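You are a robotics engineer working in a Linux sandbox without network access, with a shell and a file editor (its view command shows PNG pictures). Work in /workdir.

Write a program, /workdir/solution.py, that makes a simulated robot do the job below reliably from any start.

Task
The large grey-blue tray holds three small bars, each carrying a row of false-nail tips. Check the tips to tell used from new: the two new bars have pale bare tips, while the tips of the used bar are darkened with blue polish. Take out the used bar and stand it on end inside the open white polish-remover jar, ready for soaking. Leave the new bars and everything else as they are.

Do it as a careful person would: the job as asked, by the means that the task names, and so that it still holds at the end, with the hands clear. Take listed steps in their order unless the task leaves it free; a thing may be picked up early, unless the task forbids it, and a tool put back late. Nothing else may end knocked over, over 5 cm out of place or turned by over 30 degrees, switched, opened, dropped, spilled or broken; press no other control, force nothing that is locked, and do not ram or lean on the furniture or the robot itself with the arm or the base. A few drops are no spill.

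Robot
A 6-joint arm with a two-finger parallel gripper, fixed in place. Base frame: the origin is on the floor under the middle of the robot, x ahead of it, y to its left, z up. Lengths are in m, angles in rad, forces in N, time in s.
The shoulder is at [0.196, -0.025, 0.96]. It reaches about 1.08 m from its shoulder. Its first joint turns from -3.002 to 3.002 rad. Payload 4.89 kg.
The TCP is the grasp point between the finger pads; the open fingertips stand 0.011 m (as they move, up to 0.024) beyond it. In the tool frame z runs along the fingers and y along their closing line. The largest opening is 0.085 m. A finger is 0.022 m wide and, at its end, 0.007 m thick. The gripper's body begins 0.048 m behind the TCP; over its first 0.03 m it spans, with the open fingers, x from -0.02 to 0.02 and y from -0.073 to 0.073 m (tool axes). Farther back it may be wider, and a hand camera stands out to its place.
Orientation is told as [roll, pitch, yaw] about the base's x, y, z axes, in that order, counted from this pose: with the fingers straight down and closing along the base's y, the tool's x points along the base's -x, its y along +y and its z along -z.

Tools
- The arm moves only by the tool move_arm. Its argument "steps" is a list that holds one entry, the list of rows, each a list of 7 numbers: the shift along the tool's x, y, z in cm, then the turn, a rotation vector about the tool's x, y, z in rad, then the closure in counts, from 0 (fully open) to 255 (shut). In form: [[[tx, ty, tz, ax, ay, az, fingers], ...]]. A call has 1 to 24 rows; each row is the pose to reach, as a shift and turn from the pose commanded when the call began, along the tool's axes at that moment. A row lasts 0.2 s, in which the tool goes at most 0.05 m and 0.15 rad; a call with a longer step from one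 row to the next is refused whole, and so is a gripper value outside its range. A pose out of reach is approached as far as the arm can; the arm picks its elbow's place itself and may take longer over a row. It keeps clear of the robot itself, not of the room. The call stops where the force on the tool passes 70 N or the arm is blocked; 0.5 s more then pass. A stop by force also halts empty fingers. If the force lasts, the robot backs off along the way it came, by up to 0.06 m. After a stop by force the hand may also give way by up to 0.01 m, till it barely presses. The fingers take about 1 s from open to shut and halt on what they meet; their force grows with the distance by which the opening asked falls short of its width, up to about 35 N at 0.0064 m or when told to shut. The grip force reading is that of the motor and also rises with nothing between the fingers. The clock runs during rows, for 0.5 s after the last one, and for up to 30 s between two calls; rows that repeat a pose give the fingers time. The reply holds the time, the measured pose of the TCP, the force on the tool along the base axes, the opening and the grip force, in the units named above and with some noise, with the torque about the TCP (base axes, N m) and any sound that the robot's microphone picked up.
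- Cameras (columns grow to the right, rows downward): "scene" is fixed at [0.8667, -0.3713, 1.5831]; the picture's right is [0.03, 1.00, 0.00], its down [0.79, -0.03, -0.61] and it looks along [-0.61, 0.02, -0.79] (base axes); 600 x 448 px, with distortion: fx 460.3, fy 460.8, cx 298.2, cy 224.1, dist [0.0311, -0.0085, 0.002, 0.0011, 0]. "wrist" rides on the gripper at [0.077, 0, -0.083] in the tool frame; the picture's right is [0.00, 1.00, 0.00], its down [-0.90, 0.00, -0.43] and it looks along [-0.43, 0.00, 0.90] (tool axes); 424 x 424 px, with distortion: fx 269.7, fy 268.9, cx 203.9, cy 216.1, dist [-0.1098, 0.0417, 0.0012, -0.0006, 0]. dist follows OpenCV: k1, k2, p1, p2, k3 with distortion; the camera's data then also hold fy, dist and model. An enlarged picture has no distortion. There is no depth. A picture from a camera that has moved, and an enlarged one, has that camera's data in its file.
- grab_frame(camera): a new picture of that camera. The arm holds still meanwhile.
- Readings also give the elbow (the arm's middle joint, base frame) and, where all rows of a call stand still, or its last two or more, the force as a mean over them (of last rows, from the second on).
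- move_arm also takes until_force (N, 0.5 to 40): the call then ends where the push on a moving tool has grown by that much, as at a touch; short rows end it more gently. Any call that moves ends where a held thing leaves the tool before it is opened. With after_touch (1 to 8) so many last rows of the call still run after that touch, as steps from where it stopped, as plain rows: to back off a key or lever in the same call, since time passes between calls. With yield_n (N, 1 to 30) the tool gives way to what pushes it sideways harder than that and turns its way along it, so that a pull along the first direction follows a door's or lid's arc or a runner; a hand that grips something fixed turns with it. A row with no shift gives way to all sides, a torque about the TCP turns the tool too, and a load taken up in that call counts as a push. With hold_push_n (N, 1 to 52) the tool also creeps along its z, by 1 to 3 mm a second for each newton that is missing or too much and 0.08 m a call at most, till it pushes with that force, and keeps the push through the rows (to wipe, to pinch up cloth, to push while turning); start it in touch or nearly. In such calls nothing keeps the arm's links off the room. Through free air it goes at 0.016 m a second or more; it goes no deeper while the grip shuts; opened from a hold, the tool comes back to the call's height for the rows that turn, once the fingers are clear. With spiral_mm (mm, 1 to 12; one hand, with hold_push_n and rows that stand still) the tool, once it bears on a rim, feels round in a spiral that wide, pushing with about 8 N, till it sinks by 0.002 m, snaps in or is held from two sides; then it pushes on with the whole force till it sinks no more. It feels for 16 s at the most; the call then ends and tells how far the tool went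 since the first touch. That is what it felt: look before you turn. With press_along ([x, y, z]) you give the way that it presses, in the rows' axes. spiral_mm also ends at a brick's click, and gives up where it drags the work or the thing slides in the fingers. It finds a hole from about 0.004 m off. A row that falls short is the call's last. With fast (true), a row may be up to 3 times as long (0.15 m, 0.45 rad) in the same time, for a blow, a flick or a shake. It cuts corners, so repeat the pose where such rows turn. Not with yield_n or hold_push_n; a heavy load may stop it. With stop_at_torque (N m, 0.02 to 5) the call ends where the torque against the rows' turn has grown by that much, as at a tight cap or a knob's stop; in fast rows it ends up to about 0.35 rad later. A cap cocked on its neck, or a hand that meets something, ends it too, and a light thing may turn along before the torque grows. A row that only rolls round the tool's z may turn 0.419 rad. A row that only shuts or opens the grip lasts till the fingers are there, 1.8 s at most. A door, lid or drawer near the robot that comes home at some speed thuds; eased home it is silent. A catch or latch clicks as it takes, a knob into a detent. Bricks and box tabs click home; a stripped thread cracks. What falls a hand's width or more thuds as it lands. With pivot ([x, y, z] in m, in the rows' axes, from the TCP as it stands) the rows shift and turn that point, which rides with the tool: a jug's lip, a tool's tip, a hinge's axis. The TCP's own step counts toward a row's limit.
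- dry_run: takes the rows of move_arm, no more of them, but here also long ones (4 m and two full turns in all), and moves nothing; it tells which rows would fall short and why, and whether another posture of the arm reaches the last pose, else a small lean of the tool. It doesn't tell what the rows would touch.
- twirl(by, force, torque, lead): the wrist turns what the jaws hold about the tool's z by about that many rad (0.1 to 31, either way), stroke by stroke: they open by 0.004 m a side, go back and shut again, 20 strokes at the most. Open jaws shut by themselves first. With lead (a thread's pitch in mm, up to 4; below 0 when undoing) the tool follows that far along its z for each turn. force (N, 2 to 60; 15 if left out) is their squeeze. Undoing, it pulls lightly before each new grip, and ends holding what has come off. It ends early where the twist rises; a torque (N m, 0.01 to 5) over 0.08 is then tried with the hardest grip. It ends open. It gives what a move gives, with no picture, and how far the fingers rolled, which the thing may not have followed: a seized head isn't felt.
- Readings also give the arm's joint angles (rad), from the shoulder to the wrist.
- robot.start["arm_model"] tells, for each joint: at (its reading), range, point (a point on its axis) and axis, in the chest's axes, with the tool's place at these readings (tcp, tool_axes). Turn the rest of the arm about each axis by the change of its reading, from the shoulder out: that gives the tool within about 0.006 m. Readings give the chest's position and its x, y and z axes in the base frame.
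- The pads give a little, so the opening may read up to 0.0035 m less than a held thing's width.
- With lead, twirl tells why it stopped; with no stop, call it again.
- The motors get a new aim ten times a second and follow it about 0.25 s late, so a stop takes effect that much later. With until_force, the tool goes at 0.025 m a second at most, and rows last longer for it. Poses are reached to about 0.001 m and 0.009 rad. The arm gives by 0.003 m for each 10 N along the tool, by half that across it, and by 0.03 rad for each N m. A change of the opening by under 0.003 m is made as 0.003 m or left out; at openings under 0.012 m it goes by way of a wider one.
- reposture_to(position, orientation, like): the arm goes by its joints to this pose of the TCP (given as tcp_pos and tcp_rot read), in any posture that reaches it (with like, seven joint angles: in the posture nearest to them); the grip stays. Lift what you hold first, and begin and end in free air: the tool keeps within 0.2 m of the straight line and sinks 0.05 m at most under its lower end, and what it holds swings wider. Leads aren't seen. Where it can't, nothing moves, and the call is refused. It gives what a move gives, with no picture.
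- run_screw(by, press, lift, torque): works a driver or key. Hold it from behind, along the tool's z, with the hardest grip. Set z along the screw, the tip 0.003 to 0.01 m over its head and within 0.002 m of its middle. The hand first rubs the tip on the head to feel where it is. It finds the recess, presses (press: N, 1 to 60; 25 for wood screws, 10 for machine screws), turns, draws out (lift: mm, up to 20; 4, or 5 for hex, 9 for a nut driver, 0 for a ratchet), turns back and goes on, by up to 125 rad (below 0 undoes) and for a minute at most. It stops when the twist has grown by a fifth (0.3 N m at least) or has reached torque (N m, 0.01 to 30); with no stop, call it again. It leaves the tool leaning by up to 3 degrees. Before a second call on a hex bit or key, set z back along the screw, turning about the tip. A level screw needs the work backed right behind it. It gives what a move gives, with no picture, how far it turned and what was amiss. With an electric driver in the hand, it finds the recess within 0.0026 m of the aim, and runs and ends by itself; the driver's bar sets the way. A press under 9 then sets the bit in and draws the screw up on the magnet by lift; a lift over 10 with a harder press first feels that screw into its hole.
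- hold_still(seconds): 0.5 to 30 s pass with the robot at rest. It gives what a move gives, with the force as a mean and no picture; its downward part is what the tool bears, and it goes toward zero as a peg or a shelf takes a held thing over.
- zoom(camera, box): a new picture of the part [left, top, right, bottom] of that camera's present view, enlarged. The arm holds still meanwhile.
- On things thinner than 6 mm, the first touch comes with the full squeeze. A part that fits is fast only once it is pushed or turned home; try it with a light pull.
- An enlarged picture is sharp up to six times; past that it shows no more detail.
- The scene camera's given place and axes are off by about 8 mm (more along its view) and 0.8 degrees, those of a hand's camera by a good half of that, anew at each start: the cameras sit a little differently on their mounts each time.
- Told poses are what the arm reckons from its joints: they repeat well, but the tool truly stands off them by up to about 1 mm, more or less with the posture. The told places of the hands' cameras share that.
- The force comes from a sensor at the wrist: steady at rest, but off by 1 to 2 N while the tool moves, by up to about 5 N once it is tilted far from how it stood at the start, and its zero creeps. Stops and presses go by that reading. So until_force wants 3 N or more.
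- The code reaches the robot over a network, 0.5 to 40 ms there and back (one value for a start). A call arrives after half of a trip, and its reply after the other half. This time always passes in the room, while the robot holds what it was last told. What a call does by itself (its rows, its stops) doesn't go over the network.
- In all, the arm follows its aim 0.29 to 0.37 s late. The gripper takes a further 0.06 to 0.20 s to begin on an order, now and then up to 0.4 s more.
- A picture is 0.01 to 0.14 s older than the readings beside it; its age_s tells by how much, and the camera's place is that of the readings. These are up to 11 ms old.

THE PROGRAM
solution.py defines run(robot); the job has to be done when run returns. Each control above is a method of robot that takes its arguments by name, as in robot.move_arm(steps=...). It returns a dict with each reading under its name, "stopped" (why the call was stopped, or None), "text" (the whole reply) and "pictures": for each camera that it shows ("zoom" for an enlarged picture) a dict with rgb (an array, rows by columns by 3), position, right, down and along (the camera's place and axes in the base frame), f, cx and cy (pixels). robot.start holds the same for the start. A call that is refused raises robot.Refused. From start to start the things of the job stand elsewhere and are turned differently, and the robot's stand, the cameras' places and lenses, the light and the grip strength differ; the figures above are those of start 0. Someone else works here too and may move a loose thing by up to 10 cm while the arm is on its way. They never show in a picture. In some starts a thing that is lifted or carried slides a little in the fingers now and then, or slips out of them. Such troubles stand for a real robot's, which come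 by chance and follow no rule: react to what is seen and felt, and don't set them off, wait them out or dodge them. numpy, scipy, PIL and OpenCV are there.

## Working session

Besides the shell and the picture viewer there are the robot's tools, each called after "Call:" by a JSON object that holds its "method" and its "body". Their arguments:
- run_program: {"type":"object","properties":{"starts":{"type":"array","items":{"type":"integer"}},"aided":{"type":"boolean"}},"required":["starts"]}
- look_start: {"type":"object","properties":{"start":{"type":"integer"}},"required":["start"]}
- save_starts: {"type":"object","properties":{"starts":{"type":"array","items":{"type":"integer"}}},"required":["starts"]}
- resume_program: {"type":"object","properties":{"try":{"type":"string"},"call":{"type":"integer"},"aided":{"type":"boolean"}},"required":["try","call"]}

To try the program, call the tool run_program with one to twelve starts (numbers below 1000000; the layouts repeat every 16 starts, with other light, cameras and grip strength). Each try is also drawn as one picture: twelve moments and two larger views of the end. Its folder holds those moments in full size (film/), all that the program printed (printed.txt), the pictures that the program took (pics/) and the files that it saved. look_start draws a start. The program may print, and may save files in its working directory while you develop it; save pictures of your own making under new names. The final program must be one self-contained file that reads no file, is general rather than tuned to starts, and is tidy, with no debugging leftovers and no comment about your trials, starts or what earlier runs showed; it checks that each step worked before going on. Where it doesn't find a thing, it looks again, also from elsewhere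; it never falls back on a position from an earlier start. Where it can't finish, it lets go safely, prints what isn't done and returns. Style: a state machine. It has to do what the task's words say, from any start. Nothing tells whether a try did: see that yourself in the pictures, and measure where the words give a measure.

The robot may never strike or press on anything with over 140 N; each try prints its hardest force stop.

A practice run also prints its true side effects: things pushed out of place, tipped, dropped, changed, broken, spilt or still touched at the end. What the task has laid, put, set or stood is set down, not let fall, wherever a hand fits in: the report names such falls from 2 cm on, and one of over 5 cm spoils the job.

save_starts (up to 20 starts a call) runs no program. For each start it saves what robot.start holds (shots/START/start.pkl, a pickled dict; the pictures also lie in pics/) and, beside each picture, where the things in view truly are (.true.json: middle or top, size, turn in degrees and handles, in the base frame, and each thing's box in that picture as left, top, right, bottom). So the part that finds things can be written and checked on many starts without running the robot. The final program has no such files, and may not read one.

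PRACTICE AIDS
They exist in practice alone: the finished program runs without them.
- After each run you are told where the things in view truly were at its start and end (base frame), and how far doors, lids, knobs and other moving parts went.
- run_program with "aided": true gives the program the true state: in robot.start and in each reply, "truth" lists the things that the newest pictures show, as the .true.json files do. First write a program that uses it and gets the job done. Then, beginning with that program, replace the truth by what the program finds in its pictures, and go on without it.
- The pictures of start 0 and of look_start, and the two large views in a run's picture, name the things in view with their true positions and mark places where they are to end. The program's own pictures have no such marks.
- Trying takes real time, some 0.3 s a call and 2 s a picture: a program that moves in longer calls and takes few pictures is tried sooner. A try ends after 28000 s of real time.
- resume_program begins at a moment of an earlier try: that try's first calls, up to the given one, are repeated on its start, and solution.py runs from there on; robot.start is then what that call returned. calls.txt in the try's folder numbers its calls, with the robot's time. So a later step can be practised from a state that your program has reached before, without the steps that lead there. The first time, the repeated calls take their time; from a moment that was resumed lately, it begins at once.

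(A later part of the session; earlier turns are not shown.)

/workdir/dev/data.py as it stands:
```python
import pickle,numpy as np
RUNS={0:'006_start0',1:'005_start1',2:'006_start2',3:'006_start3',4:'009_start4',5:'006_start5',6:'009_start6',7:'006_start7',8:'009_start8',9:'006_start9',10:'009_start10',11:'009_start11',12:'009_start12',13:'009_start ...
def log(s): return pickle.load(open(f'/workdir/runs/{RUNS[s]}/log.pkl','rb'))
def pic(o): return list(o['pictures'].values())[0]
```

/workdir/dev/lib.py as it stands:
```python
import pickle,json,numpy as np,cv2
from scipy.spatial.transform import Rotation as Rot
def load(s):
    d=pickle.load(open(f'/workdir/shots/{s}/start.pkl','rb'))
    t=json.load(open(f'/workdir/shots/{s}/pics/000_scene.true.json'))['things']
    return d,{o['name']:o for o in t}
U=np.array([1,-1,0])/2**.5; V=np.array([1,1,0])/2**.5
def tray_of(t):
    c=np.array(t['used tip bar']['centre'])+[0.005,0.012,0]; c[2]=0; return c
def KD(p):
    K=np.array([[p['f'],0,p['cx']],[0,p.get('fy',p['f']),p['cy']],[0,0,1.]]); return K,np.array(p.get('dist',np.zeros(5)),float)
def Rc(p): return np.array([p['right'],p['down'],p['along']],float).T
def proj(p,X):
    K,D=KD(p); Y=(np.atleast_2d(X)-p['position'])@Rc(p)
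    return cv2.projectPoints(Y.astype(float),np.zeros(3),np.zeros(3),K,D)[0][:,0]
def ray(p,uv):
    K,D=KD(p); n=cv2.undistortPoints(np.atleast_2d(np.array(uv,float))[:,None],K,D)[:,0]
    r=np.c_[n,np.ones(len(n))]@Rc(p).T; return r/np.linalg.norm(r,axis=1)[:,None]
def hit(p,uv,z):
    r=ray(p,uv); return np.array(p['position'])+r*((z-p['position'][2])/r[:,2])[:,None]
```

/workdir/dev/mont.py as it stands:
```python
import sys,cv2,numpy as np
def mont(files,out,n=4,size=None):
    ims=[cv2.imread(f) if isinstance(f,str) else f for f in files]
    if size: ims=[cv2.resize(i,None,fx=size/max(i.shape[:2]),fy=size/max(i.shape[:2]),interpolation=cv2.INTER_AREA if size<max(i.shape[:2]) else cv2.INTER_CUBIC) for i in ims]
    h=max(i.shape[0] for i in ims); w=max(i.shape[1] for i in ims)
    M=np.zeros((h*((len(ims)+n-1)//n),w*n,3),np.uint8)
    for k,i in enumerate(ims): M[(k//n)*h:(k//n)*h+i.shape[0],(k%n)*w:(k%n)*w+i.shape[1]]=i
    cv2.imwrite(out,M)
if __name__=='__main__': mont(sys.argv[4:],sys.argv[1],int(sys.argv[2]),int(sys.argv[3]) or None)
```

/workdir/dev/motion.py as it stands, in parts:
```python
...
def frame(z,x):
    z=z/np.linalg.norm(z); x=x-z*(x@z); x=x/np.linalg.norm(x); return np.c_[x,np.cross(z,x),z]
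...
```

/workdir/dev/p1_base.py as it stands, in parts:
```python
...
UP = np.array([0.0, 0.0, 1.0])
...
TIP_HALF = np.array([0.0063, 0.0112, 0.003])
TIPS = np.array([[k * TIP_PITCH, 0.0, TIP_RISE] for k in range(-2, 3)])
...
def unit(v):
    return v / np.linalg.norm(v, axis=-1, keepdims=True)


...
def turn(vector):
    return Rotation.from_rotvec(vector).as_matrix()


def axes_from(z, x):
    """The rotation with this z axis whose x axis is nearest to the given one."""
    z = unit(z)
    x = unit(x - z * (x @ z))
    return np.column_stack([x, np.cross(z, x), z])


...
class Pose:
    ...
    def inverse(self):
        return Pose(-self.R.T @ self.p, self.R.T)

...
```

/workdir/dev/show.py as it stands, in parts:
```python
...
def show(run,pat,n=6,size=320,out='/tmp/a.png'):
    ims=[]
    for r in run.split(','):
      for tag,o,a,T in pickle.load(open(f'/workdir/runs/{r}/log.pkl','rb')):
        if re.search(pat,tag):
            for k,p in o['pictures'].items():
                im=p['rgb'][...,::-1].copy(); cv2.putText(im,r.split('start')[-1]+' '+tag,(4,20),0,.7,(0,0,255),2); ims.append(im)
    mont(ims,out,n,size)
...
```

View /tmp/a.png

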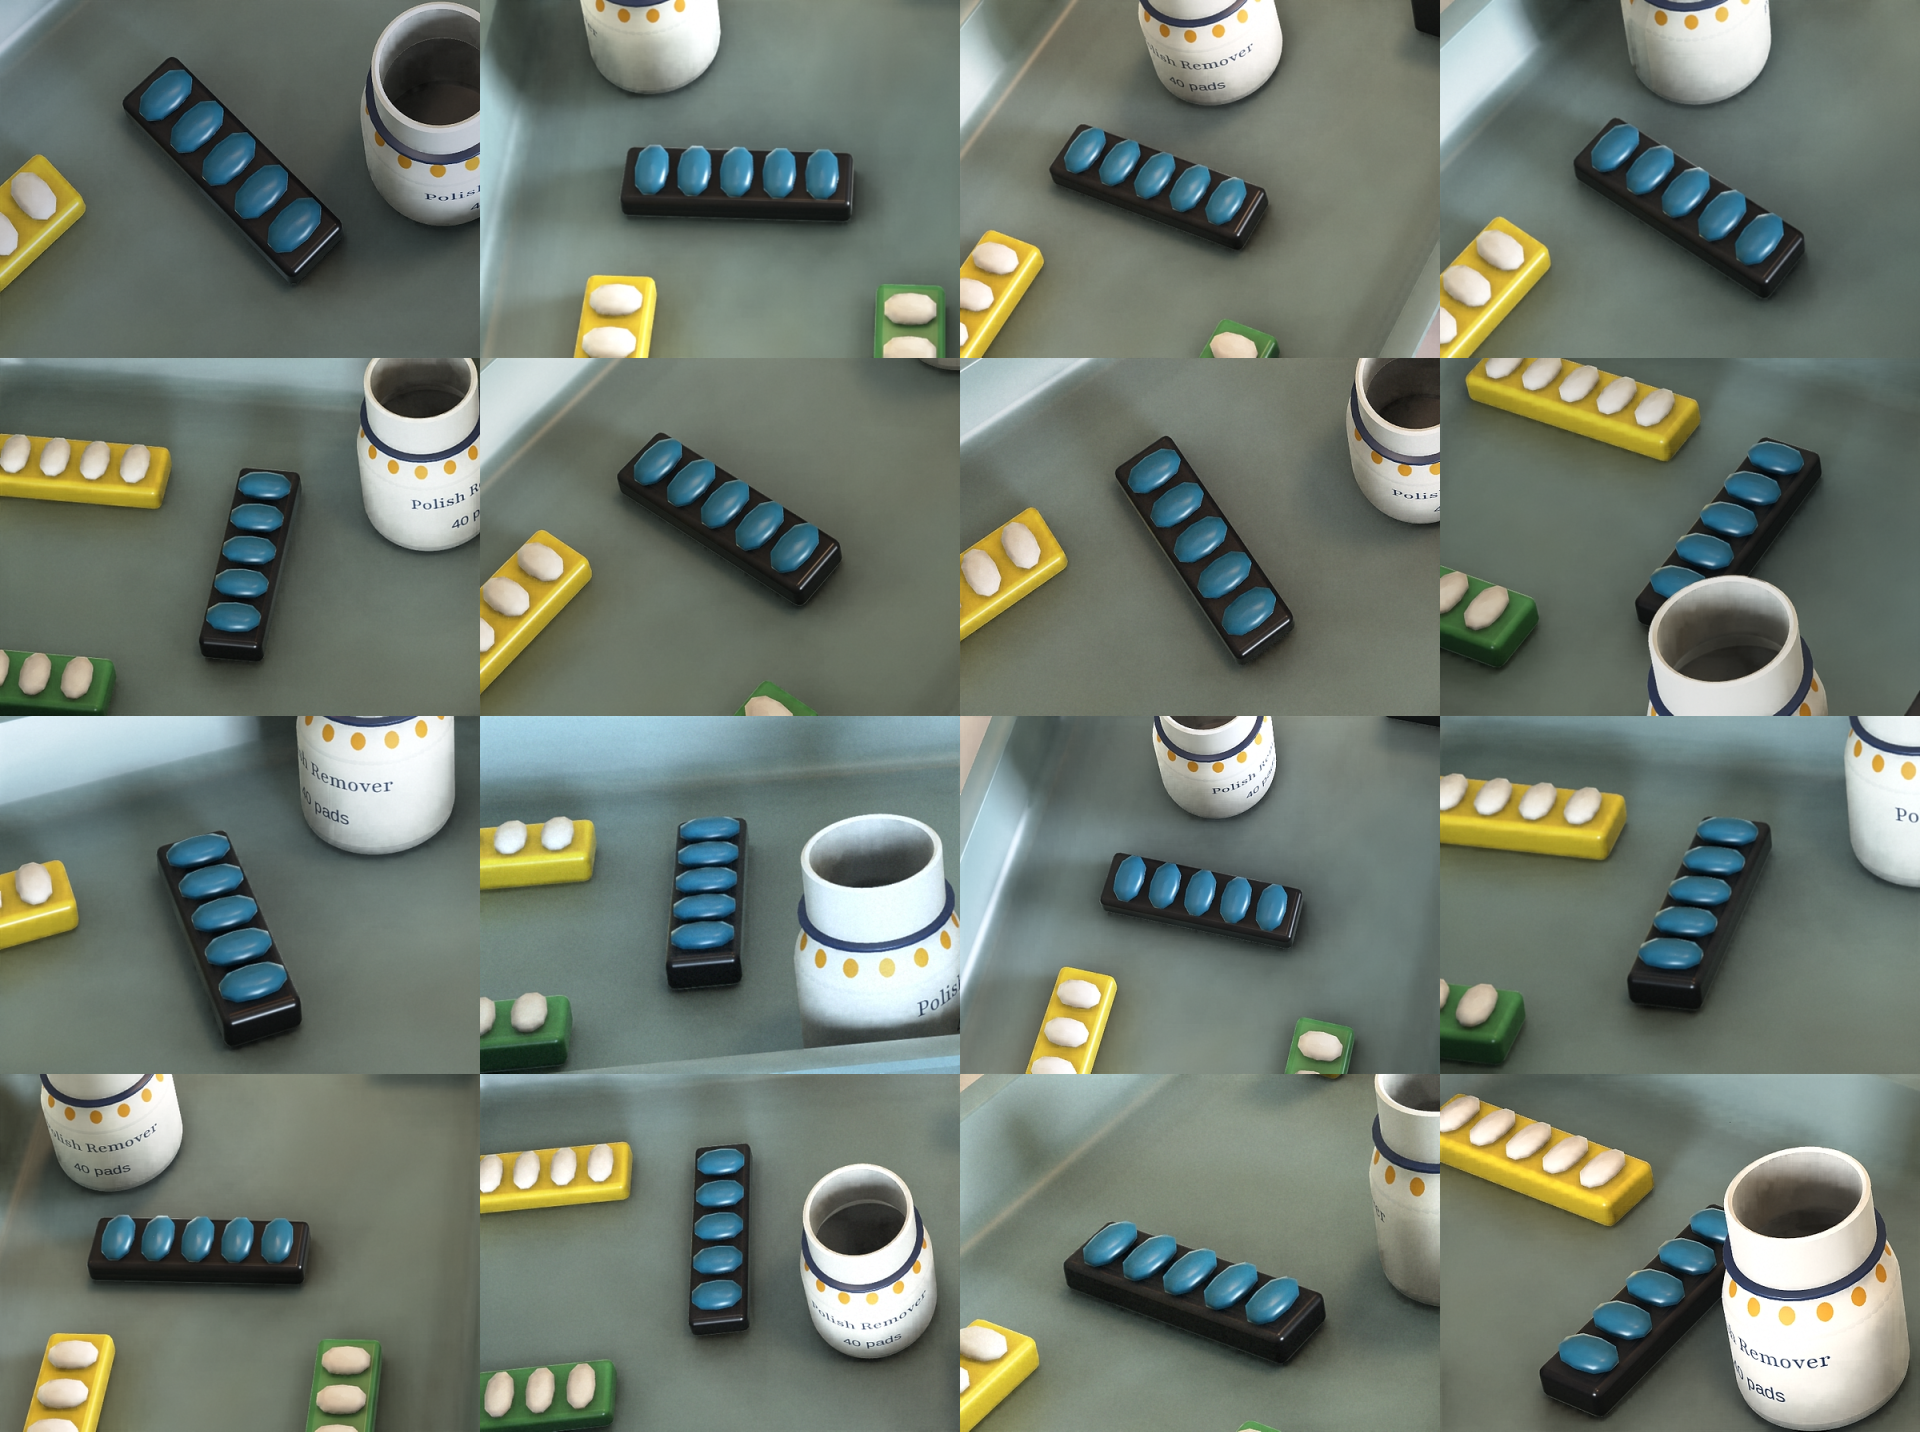

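View /tmp/b.png

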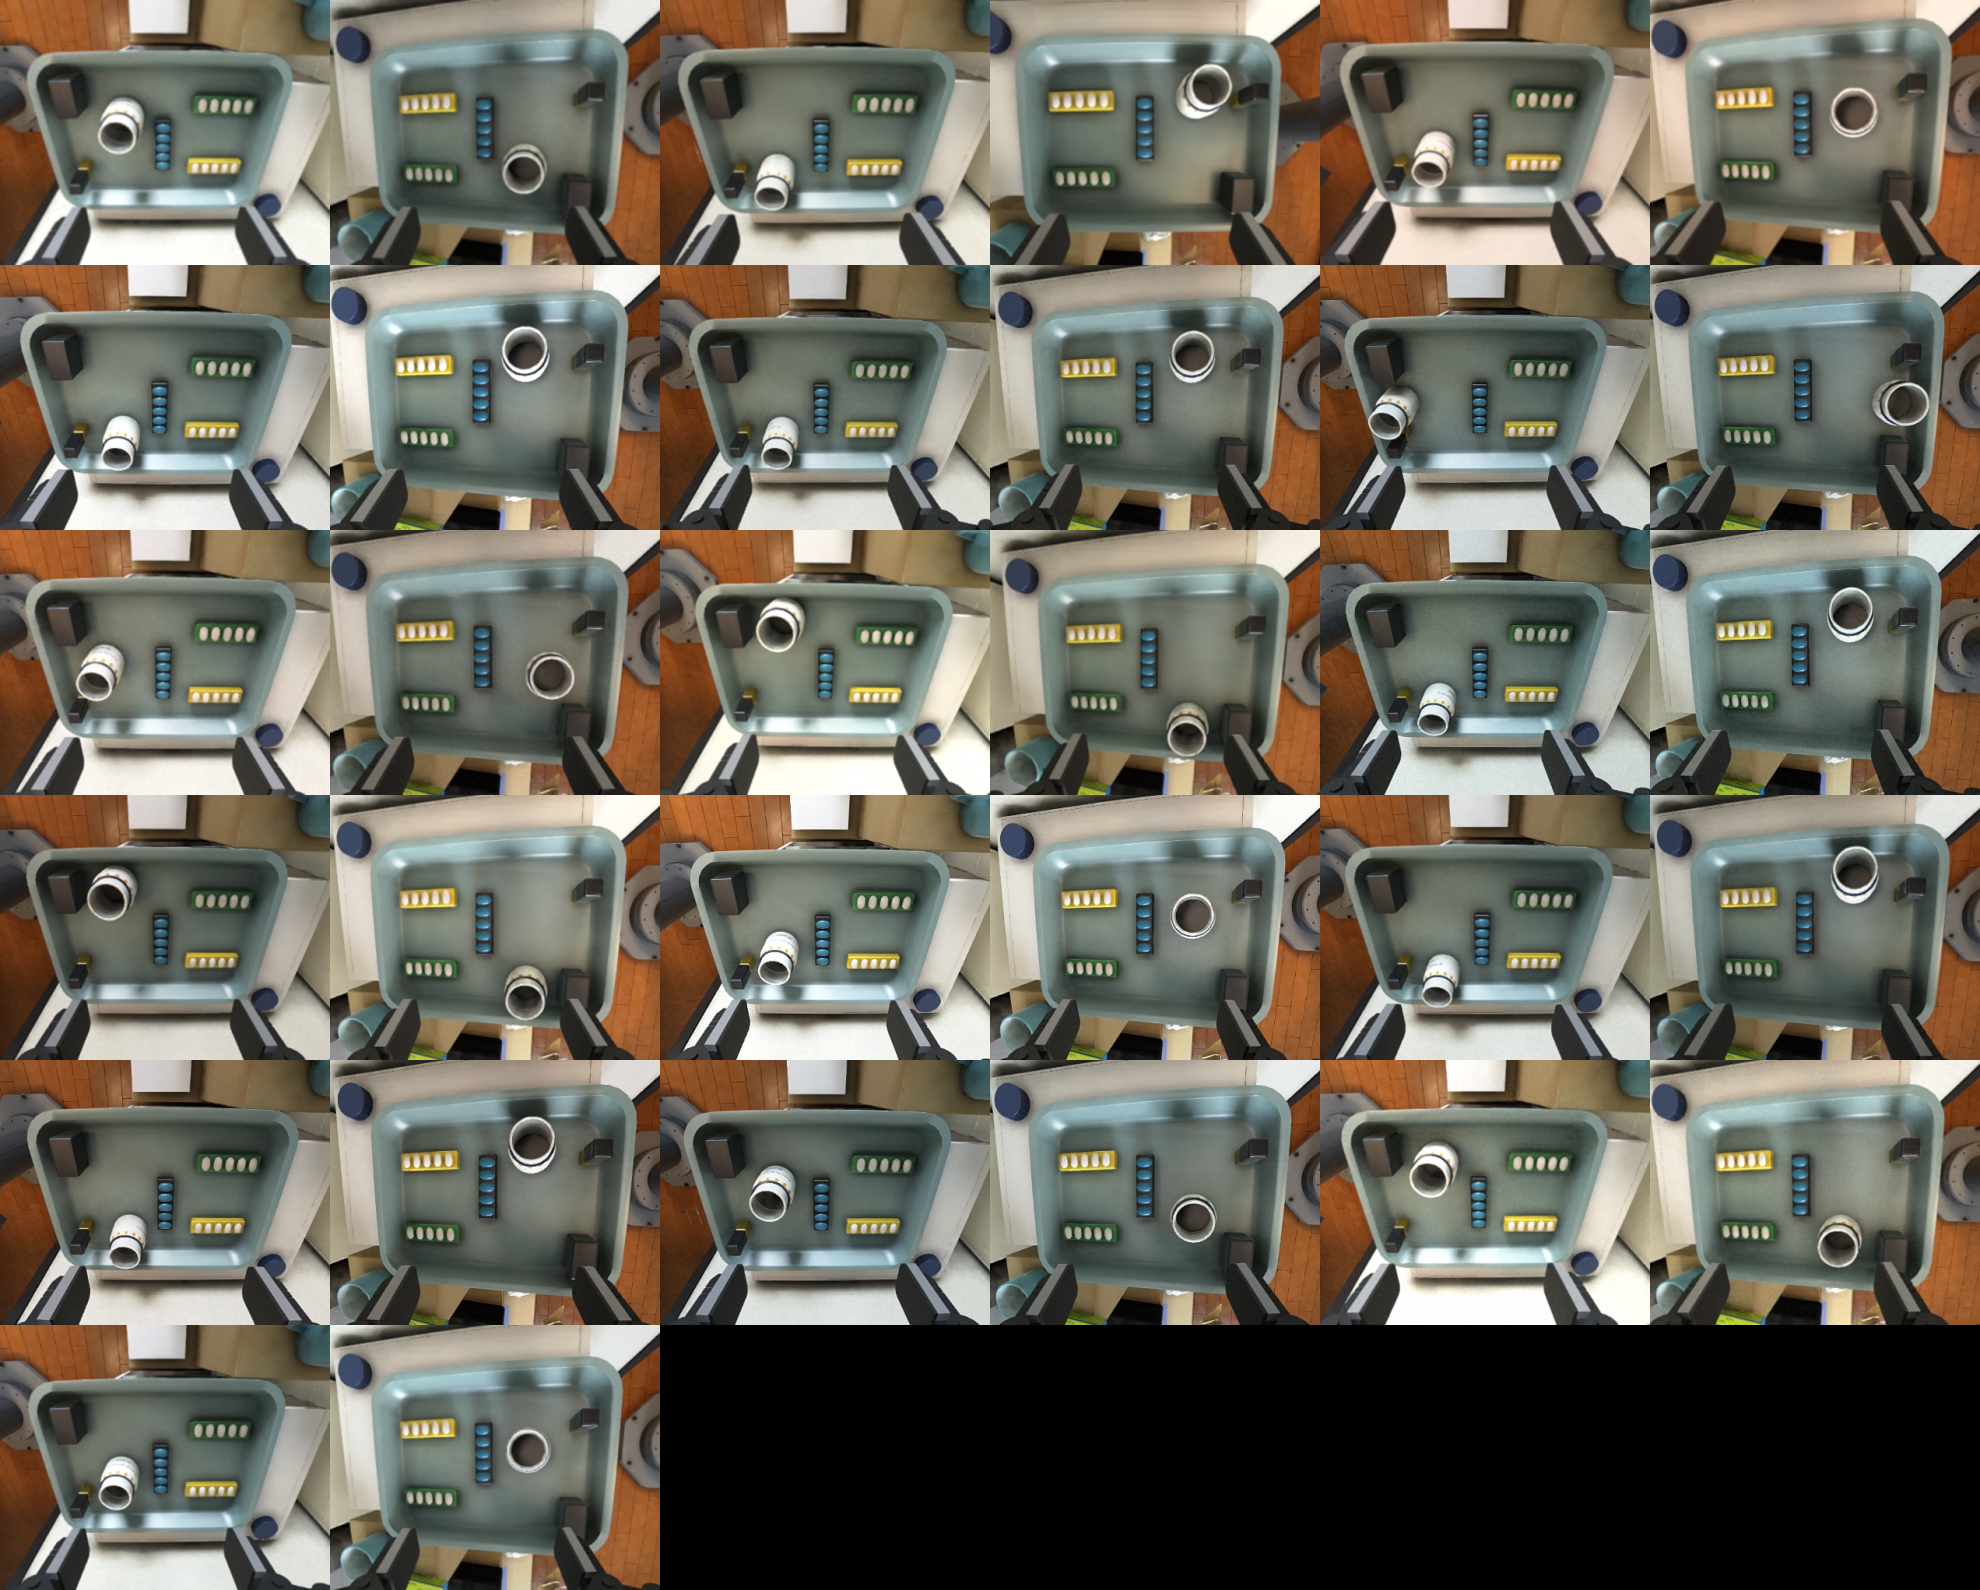

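```bash
cd /workdir/dev; python3 - <<'E'
from data import *
from lib import *
for s in range(16):
    out=[]
    for tag,o,a,T in log(s):
        if tag in('scenebar','view0bar','view2bar','abovebar','upbar'):
            f=cv2.GaussianBlur(pic(o)['rgb'].astype(np.float32),(0,0),1)
            m=(f[...,2]-f[...,0])/(f.mean(2)+25)
            t=m>.45
            out.append('%s tip %.2f %.2f %s bg %.2f %.2f'%(tag[:5],np.percentile(m[t],25),np.median(m[t]),np.median(f[t],0).astype(int),np.median(m[~t]),np.percentile(m[~t],95)))
    print(s,' | '.join(out[:3]+out[-1:]))
E
```

```text
0 scene tip 0.61 0.65 [ 37  84 107] bg 0.02 0.11 | view0 tip 0.56 0.61 [ 52 108 131] bg -0.00 0.10 | view2 tip 0.56 0.61 [ 49 100 119] bg -0.08 0.06 | upbar tip 0.70 0.80 [ 47 122 160] bg -0.02 0.16
1 scene tip 0.57 0.63 [ 58 116 141] bg 0.03 0.13 | view0 tip 0.55 0.59 [ 60 123 147] bg -0.03 0.05 | view2 tip 0.56 0.61 [ 55 111 134] bg 0.01 0.06 | upbar tip 0.67 0.77 [ 53 131 165] bg -0.05 0.13
2 scene tip 0.54 0.57 [ 56 111 133] bg -0.06 0.03 | view0 tip 0.49 0.54 [ 58 111 130] bg -0.11 -0.01 | view2 tip 0.49 0.53 [ 58 108 122] bg -0.18 -0.04 | upbar tip 0.62 0.70 [ 42 101 125] bg -0.13 0.04
3 scene tip 0.59 0.63 [ 49 103 129] bg 0.04 0.11 | view0 tip 0.59 0.63 [ 58 121 151] bg 0.02 0.11 | view2 tip 0.57 0.62 [ 49 101 123] bg -0.06 0.08 | upbar tip 0.69 0.82 [ 48 122 163] bg -0.01 0.17
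4 scene tip 0.57 0.62 [ 44  96 117] bg -0.01 0.13 | view0 tip 0.56 0.61 [ 44  95 117] bg -0.01 0.08 | view2 tip 0.54 0.59 [40 83 99] bg -0.09 0.06 | upbar tip 0.67 0.77 [ 34  93 123] bg -0.04 0.15
5 scene tip 0.54 0.58 [ 45  95 113] bg -0.05 0.05 | view0 tip 0.59 0.64 [ 46 100 125] bg 0.03 0.11 | view2 tip 0.58 0.63 [ 48 101 122] bg -0.05 0.07 | upbar tip 0.70 0.81 [ 42 111 147] bg 0.01 0.18
6 scene tip 0.56 0.59 [ 46  97 116] bg -0.05 0.07 | view0 tip 0.55 0.59 [ 51 105 129] bg -0.03 0.05 | view2 tip 0.53 0.58 [ 49  98 115] bg -0.11 0.05 | upbar tip 0.68 0.77 [ 44 112 147] bg -0.05 0.12
7 scene tip 0.59 0.65 [ 43  93 115] bg 0.01 0.09 | view0 tip 0.54 0.59 [ 59 118 140] bg -0.04 0.05 | view2 tip 0.54 0.58 [ 61 120 138] bg -0.12 0.02 | upbar tip 0.66 0.76 [ 54 134 166] bg -0.07 0.09
8 scene tip 0.59 0.66 [ 49 105 131] bg 0.03 0.17 | view0 tip 0.60 0.65 [ 41  93 117] bg 0.05 0.14 | view2 tip 0.58 0.64 [ 40  88 107] bg -0.04 0.10 | upbar tip 0.71 0.83 [ 32  92 125] bg 0.02 0.17
9 scene tip 0.59 0.71 [ 53 111 142] bg 0.10 0.26 | view0 tip 0.56 0.61 [ 61 124 150] bg -0.04 0.06 | view2 tip 0.54 0.59 [ 60 117 137] bg -0.12 0.02 | upbar tip 0.69 0.79 [ 44 112 146] bg -0.06 0.12
10 scene tip 0.60 0.66 [ 53 111 139] bg 0.05 0.15 | view0 tip 0.58 0.62 [ 65 132 162] bg 0.00 0.08 | view2 tip 0.57 0.61 [ 68 133 158] bg -0.06 0.06 | upbar tip 0.69 0.80 [ 58 144 185] bg -0.00 0.16
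11 scene tip 0.59 0.66 [ 49 104 129] bg 0.02 0.18 | view0 tip 0.59 0.64 [ 49 104 130] bg 0.02 0.11 | view2 tip 0.57 0.62 [ 45  95 114] bg -0.07 0.08 | upbar tip 0.69 0.81 [ 36  97 131] bg -0.02 0.15
12 scene tip 0.53 0.58 [ 54 106 125] bg -0.06 0.03 | view0 tip 0.56 0.61 [ 53 109 134] bg -0.02 0.07 | view2 tip 0.54 0.59 [ 47  94 112] bg -0.11 0.04 | upbar tip 0.68 0.78 [ 41 106 140] bg -0.04 0.12
13 scene tip 0.59 0.64 [ 52 112 140] bg 0.01 0.10 | view0 tip 0.60 0.65 [ 47 102 129] bg 0.04 0.12 | view2 tip 0.59 0.64 [ 54 112 137] bg -0.03 0.10 | upbar tip 0.72 0.84 [ 39 108 147] bg 0.00 0.20
14 scene tip 0.55 0.61 [ 59 122 145] bg -0.03 0.08 | view0 tip 0.55 0.60 [ 63 127 151] bg -0.03 0.07 | view2 tip 0.54 0.59 [ 54 108 126] bg -0.11 0.03 | upbar tip 0.69 0.79 [ 62 152 192] bg -0.00 0.12
15 scene tip 0.54 0.63 [ 53 109 132] bg -0.05 0.11 | view0 tip 0.59 0.64 [ 57 119 148] bg 0.03 0.11 | view2 tip 0.58 0.63 [ 54 109 132] bg -0.04 0.08 | upbar tip 0.70 0.82 [ 47 122 164] bg -0.00 0.18
```

```bash
cd /workdir/dev; cat > p3_see.py <<'E'
# ---------------------------------------------------------------- pictures

class Camera:
    """One of the robot's cameras; `correction` is how it truly sits against its told pose."""

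    def __init__(self, robot, name):
        self.robot, self.name = robot, name
        self.correction = Pose(np.zeros(3), np.eye(3))

    def grab(self):
        return View(self.robot.grab_frame(camera=self.name)["pictures"][self.name], self)

    def zoom(self, view, pixels):
        """An enlarged picture of the part of the present view that holds these pixels."""
        low = np.clip(np.min(pixels, axis=0), 0, view.size - 24)
        high = np.clip(np.max(pixels, axis=0), low + 24, view.size)
        reply = self.robot.zoom(camera=self.name, box=[*map(int, low), *map(int, high)])
        return View(reply["pictures"]["zoom"], self)


class View:
    """A picture with the geometry of its camera."""

    def __init__(self, picture, camera):
        self.camera = camera
        self.rgb = cv2.GaussianBlur(picture["rgb"].astype(np.float32), (0, 0), 0.7)
        self.size = np.array(self.rgb.shape[1::-1])
        self.told = Pose(np.array(picture["position"], float),
                         np.column_stack([picture[key] for key in ("right", "down", "along")]))
        self.focal = np.array([picture["f"], picture.get("fy", picture["f"])])
        self.centre = np.array([picture["cx"], picture["cy"]])
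        self.distortion = picture.get("dist", [0.0] * 5)

    @property
    def pose(self):
        return self.told * self.camera.correction

    def _distort(self, flat):
        k1, k2, p1, p2, k3 = self.distortion
        x, y = flat[..., 0], flat[..., 1]
        r2 = np.minimum(x * x + y * y, 2.0)
        scale = 1 + r2 * (k1 + r2 * (k2 + r2 * k3))
        return np.stack([x * scale + 2 * p1 * x * y + p2 * (r2 + 2 * x * x),
                         y * scale + 2 * p2 * x * y + p1 * (r2 + 2 * y * y)], axis=-1)

    def project(self, points):
        local = self.pose.local(points)
        flat = local[..., :2] / np.maximum(local[..., 2:], 1e-3)
        return self._distort(flat) * self.focal + self.centre

    def directions(self, pixels):
        """Unit rays through the pixels, in the camera's own frame."""
        flat = target = (np.asarray(pixels, float) - self.centre) / self.focal
        for _ in range(6):
            flat = flat + target - self._distort(flat)
        return unit(np.concatenate([flat, np.ones_like(flat[..., :1])], axis=-1))

    def sample(self, image, points):
        """An image of this view at a grid of points; NaN where they are out of the picture."""
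        pixels = self.project(points).astype(np.float32)
        return cv2.remap(image.astype(np.float32), pixels, None, cv2.INTER_LINEAR,
                         borderValue=(np.nan,) * 3)


# ---------------------------------------------------------------- the used bar

def blueness(view):
    level = (view.rgb[..., 2] - view.rgb[..., 0]) / (view.rgb.mean(axis=2) + 25)
    return level - np.clip(np.median(level), -0.1, 0.15)


@dataclass
class Row:
    """Blue tips seen in a row: the ray to each (camera frame) and the angle that it spans."""

    view: View
    rays: np.ndarray
    spans: np.ndarray

    def misfit(self, bar, tips=TIPS, scale=1.0):
        """How far, in units of the noise, the row is from what a bar at this pose would show."""
        seen = self.view.pose.inverse() * bar
        centres = seen(tips)
        rays, distances = unit(centres), np.linalg.norm(centres, axis=1)
        areas = np.pi * TIP_HALF.prod() * np.linalg.norm(rays @ seen.R / TIP_HALF, axis=1)
        order = slice(None, None, 1 if (rays[-1] - rays[0]) @ (self.rays[-1] - self.rays[0]) > 0 else -1)
        off = (self.rays[order] - rays) * distances[:, None]
        size = np.log(self.spans[order] * distances / (scale * np.sqrt(areas)))
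        return off, size


def blue_blobs(view, level):
    """Middle, ray and angular span of each compact blue patch."""
    mask = cv2.morphologyEx((blueness(view) > level).astype(np.uint8), cv2.MORPH_OPEN, np.ones((3, 3)))
    blobs = []
    for contour in cv2.findContours(mask, cv2.RETR_EXTERNAL, cv2.CHAIN_APPROX_NONE)[0]:
        hull = cv2.convexHull(contour)
        area = cv2.contourArea(hull)
        if area < 25 or cv2.contourArea(contour) < 0.7 * area:
            continue
        rays = view.directions(hull[:, 0])
        axes = axes_from(rays.mean(axis=0), np.array([1.0, 0.0, 0.0]))
        local = rays @ axes
        moments = cv2.moments((1000 * local[:, :2] / local[:, 2:]).astype(np.float32))
        middle = np.array([moments["m10"], moments["m01"], 1000 * moments["m00"]])
        blobs.append((axes @ unit(middle), (np.sqrt(moments["m00"]) + 900 / view.focal[0]) / 1000))
    return blobs


def find_row(view, least=len(TIPS)):
    """The longest row of like, evenly spaced blue patches, or None if it has too few."""
    best = []
    for level in (0.33, 0.45, 0.55):
        blobs = blue_blobs(view, level)
        for first, second in itertools.permutations(blobs, 2):
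            row, step = [first], second[0] - first[0]
            if not 0.55 < np.linalg.norm(step) / first[1] < 2.2:
                continue
            while len(row) < len(TIPS):
                ray, span = min(blobs, key=lambda blob: np.linalg.norm(blob[0] - row[-1][0] - step))
                if (np.linalg.norm(ray - row[-1][0] - step) > 0.3 * np.linalg.norm(step)
                        or abs(np.log(span / row[-1][1])) > 0.2):
                    break
                step = ray - row[-1][0]
                row.append((ray, span))
            best = max(best, row, key=len)
        if len(best) == len(TIPS):
            break
    if len(best) < least:
        return None
    return Row(view, *map(np.array, zip(*best)))
E
cat > env.py <<'E'
import os
from data import *
for f in ('p1_base','p2_arm','p3_see','p4_plan'): exec(open(os.path.dirname(os.path.abspath(__file__))+f'/{f}.py').read())
from mont import mont
U=np.array([1,-1,0])/2**.5; V=np.array([1,1,0])/2**.5
def tbar(T):
    t=T['used tip bar']; return Pose(np.array(t['centre'])-[0,0,.003],turn(UP*np.radians(t['yaw'])))
def tjar(T): return np.array(T['remover jar']['top'])-[0,0,.004]
def ttray(T):
    c=np.array(T['used tip bar']['centre'])+[0.005,0.012,0]; c[2]=.846; return Pose(c,np.c_[U,V,UP])
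np.set_printoptions(precision=4,suppress=True,linewidth=200)
E
cat > t1.py <<'E'
from env import *
import collections
cnt=collections.defaultdict(list)
for s in range(16):
    cam=Camera(None,'wrist')
    for tag,o,a,T in log(s)[1:]:
        r=find_row(View(pic(o),cam),1)
        cnt[tag].append(0 if r is None else len(r.rays))
for k,v in cnt.items(): print(k,''.join(map(str,v)))
E
time python3 t1.py
```

```text
scenebar 5555555555555554
view0 5535555555555555
view0bar 5555555555555555
view0jar 00000000000000
view1 5555555555555555
view1bar 5555555555555555
view1jar 324220002001415
view2 5555555555555555
view2bar 5555555555555555
view2jar 100001000000000
view3 5555555555555555
view3bar 5555555555555555
view3jar 2001000000002000
above 35555555555355555555555555555
abovebar 55555555555555555555555555555
near 55555551555555255555555555555
at 2555555155555555555555555555
shut 2555555155553555555555255555
slift 355355255
scarry 255554455
shifted 155553555
lift 5555550555554555555
lift2 55552555555555555
up 5555555555555555
upbar 5555555555555555
upjar 0000000000000000
hover 5555555555555555
hoverbar 5555555555555555
hoverjar 1010000010001110
hoverscene 1200110134033000
half 4444445444444444
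in 0001015010100010
released 0001000011100010
end 0001010001011100
endjar 0111100111111111
lost 555
lostbar 555
real	0m5.265s
user	0m5.358s
sys	0m0.261s
```

```bash
cd /workdir/dev; cat > t1.py <<'E'
from env import *
ims=[]
for s in range(16):
    cam=Camera(None,'wrist')
    for tag,o,a,T in log(s)[1:]:
        if tag not in 'view0 above near at shut slift scarry shifted lift lift2'.split(): continue
        v=View(pic(o),cam); r=find_row(v,1)
        if r is None or len(r.rays)<5:
            im=pic(o)['rgb'][...,::-1].copy()
            im=np.clip(im*1.4,0,255).astype(np.uint8)
            cv2.drawContours(im,cv2.findContours((blueness(v)>.33).astype(np.uint8),cv2.RETR_EXTERNAL,cv2.CHAIN_APPROX_NONE)[0],-1,(0,0,255))
            im=im[60:320,80:340].copy(); cv2.putText(im,f'{s} {tag}',(4,20),0,.6,(0,255,255),2); ims.append(im)
mont(ims,'/tmp/a.png',6,320)
E
python3 t1.py
```

```text
(no output)
```

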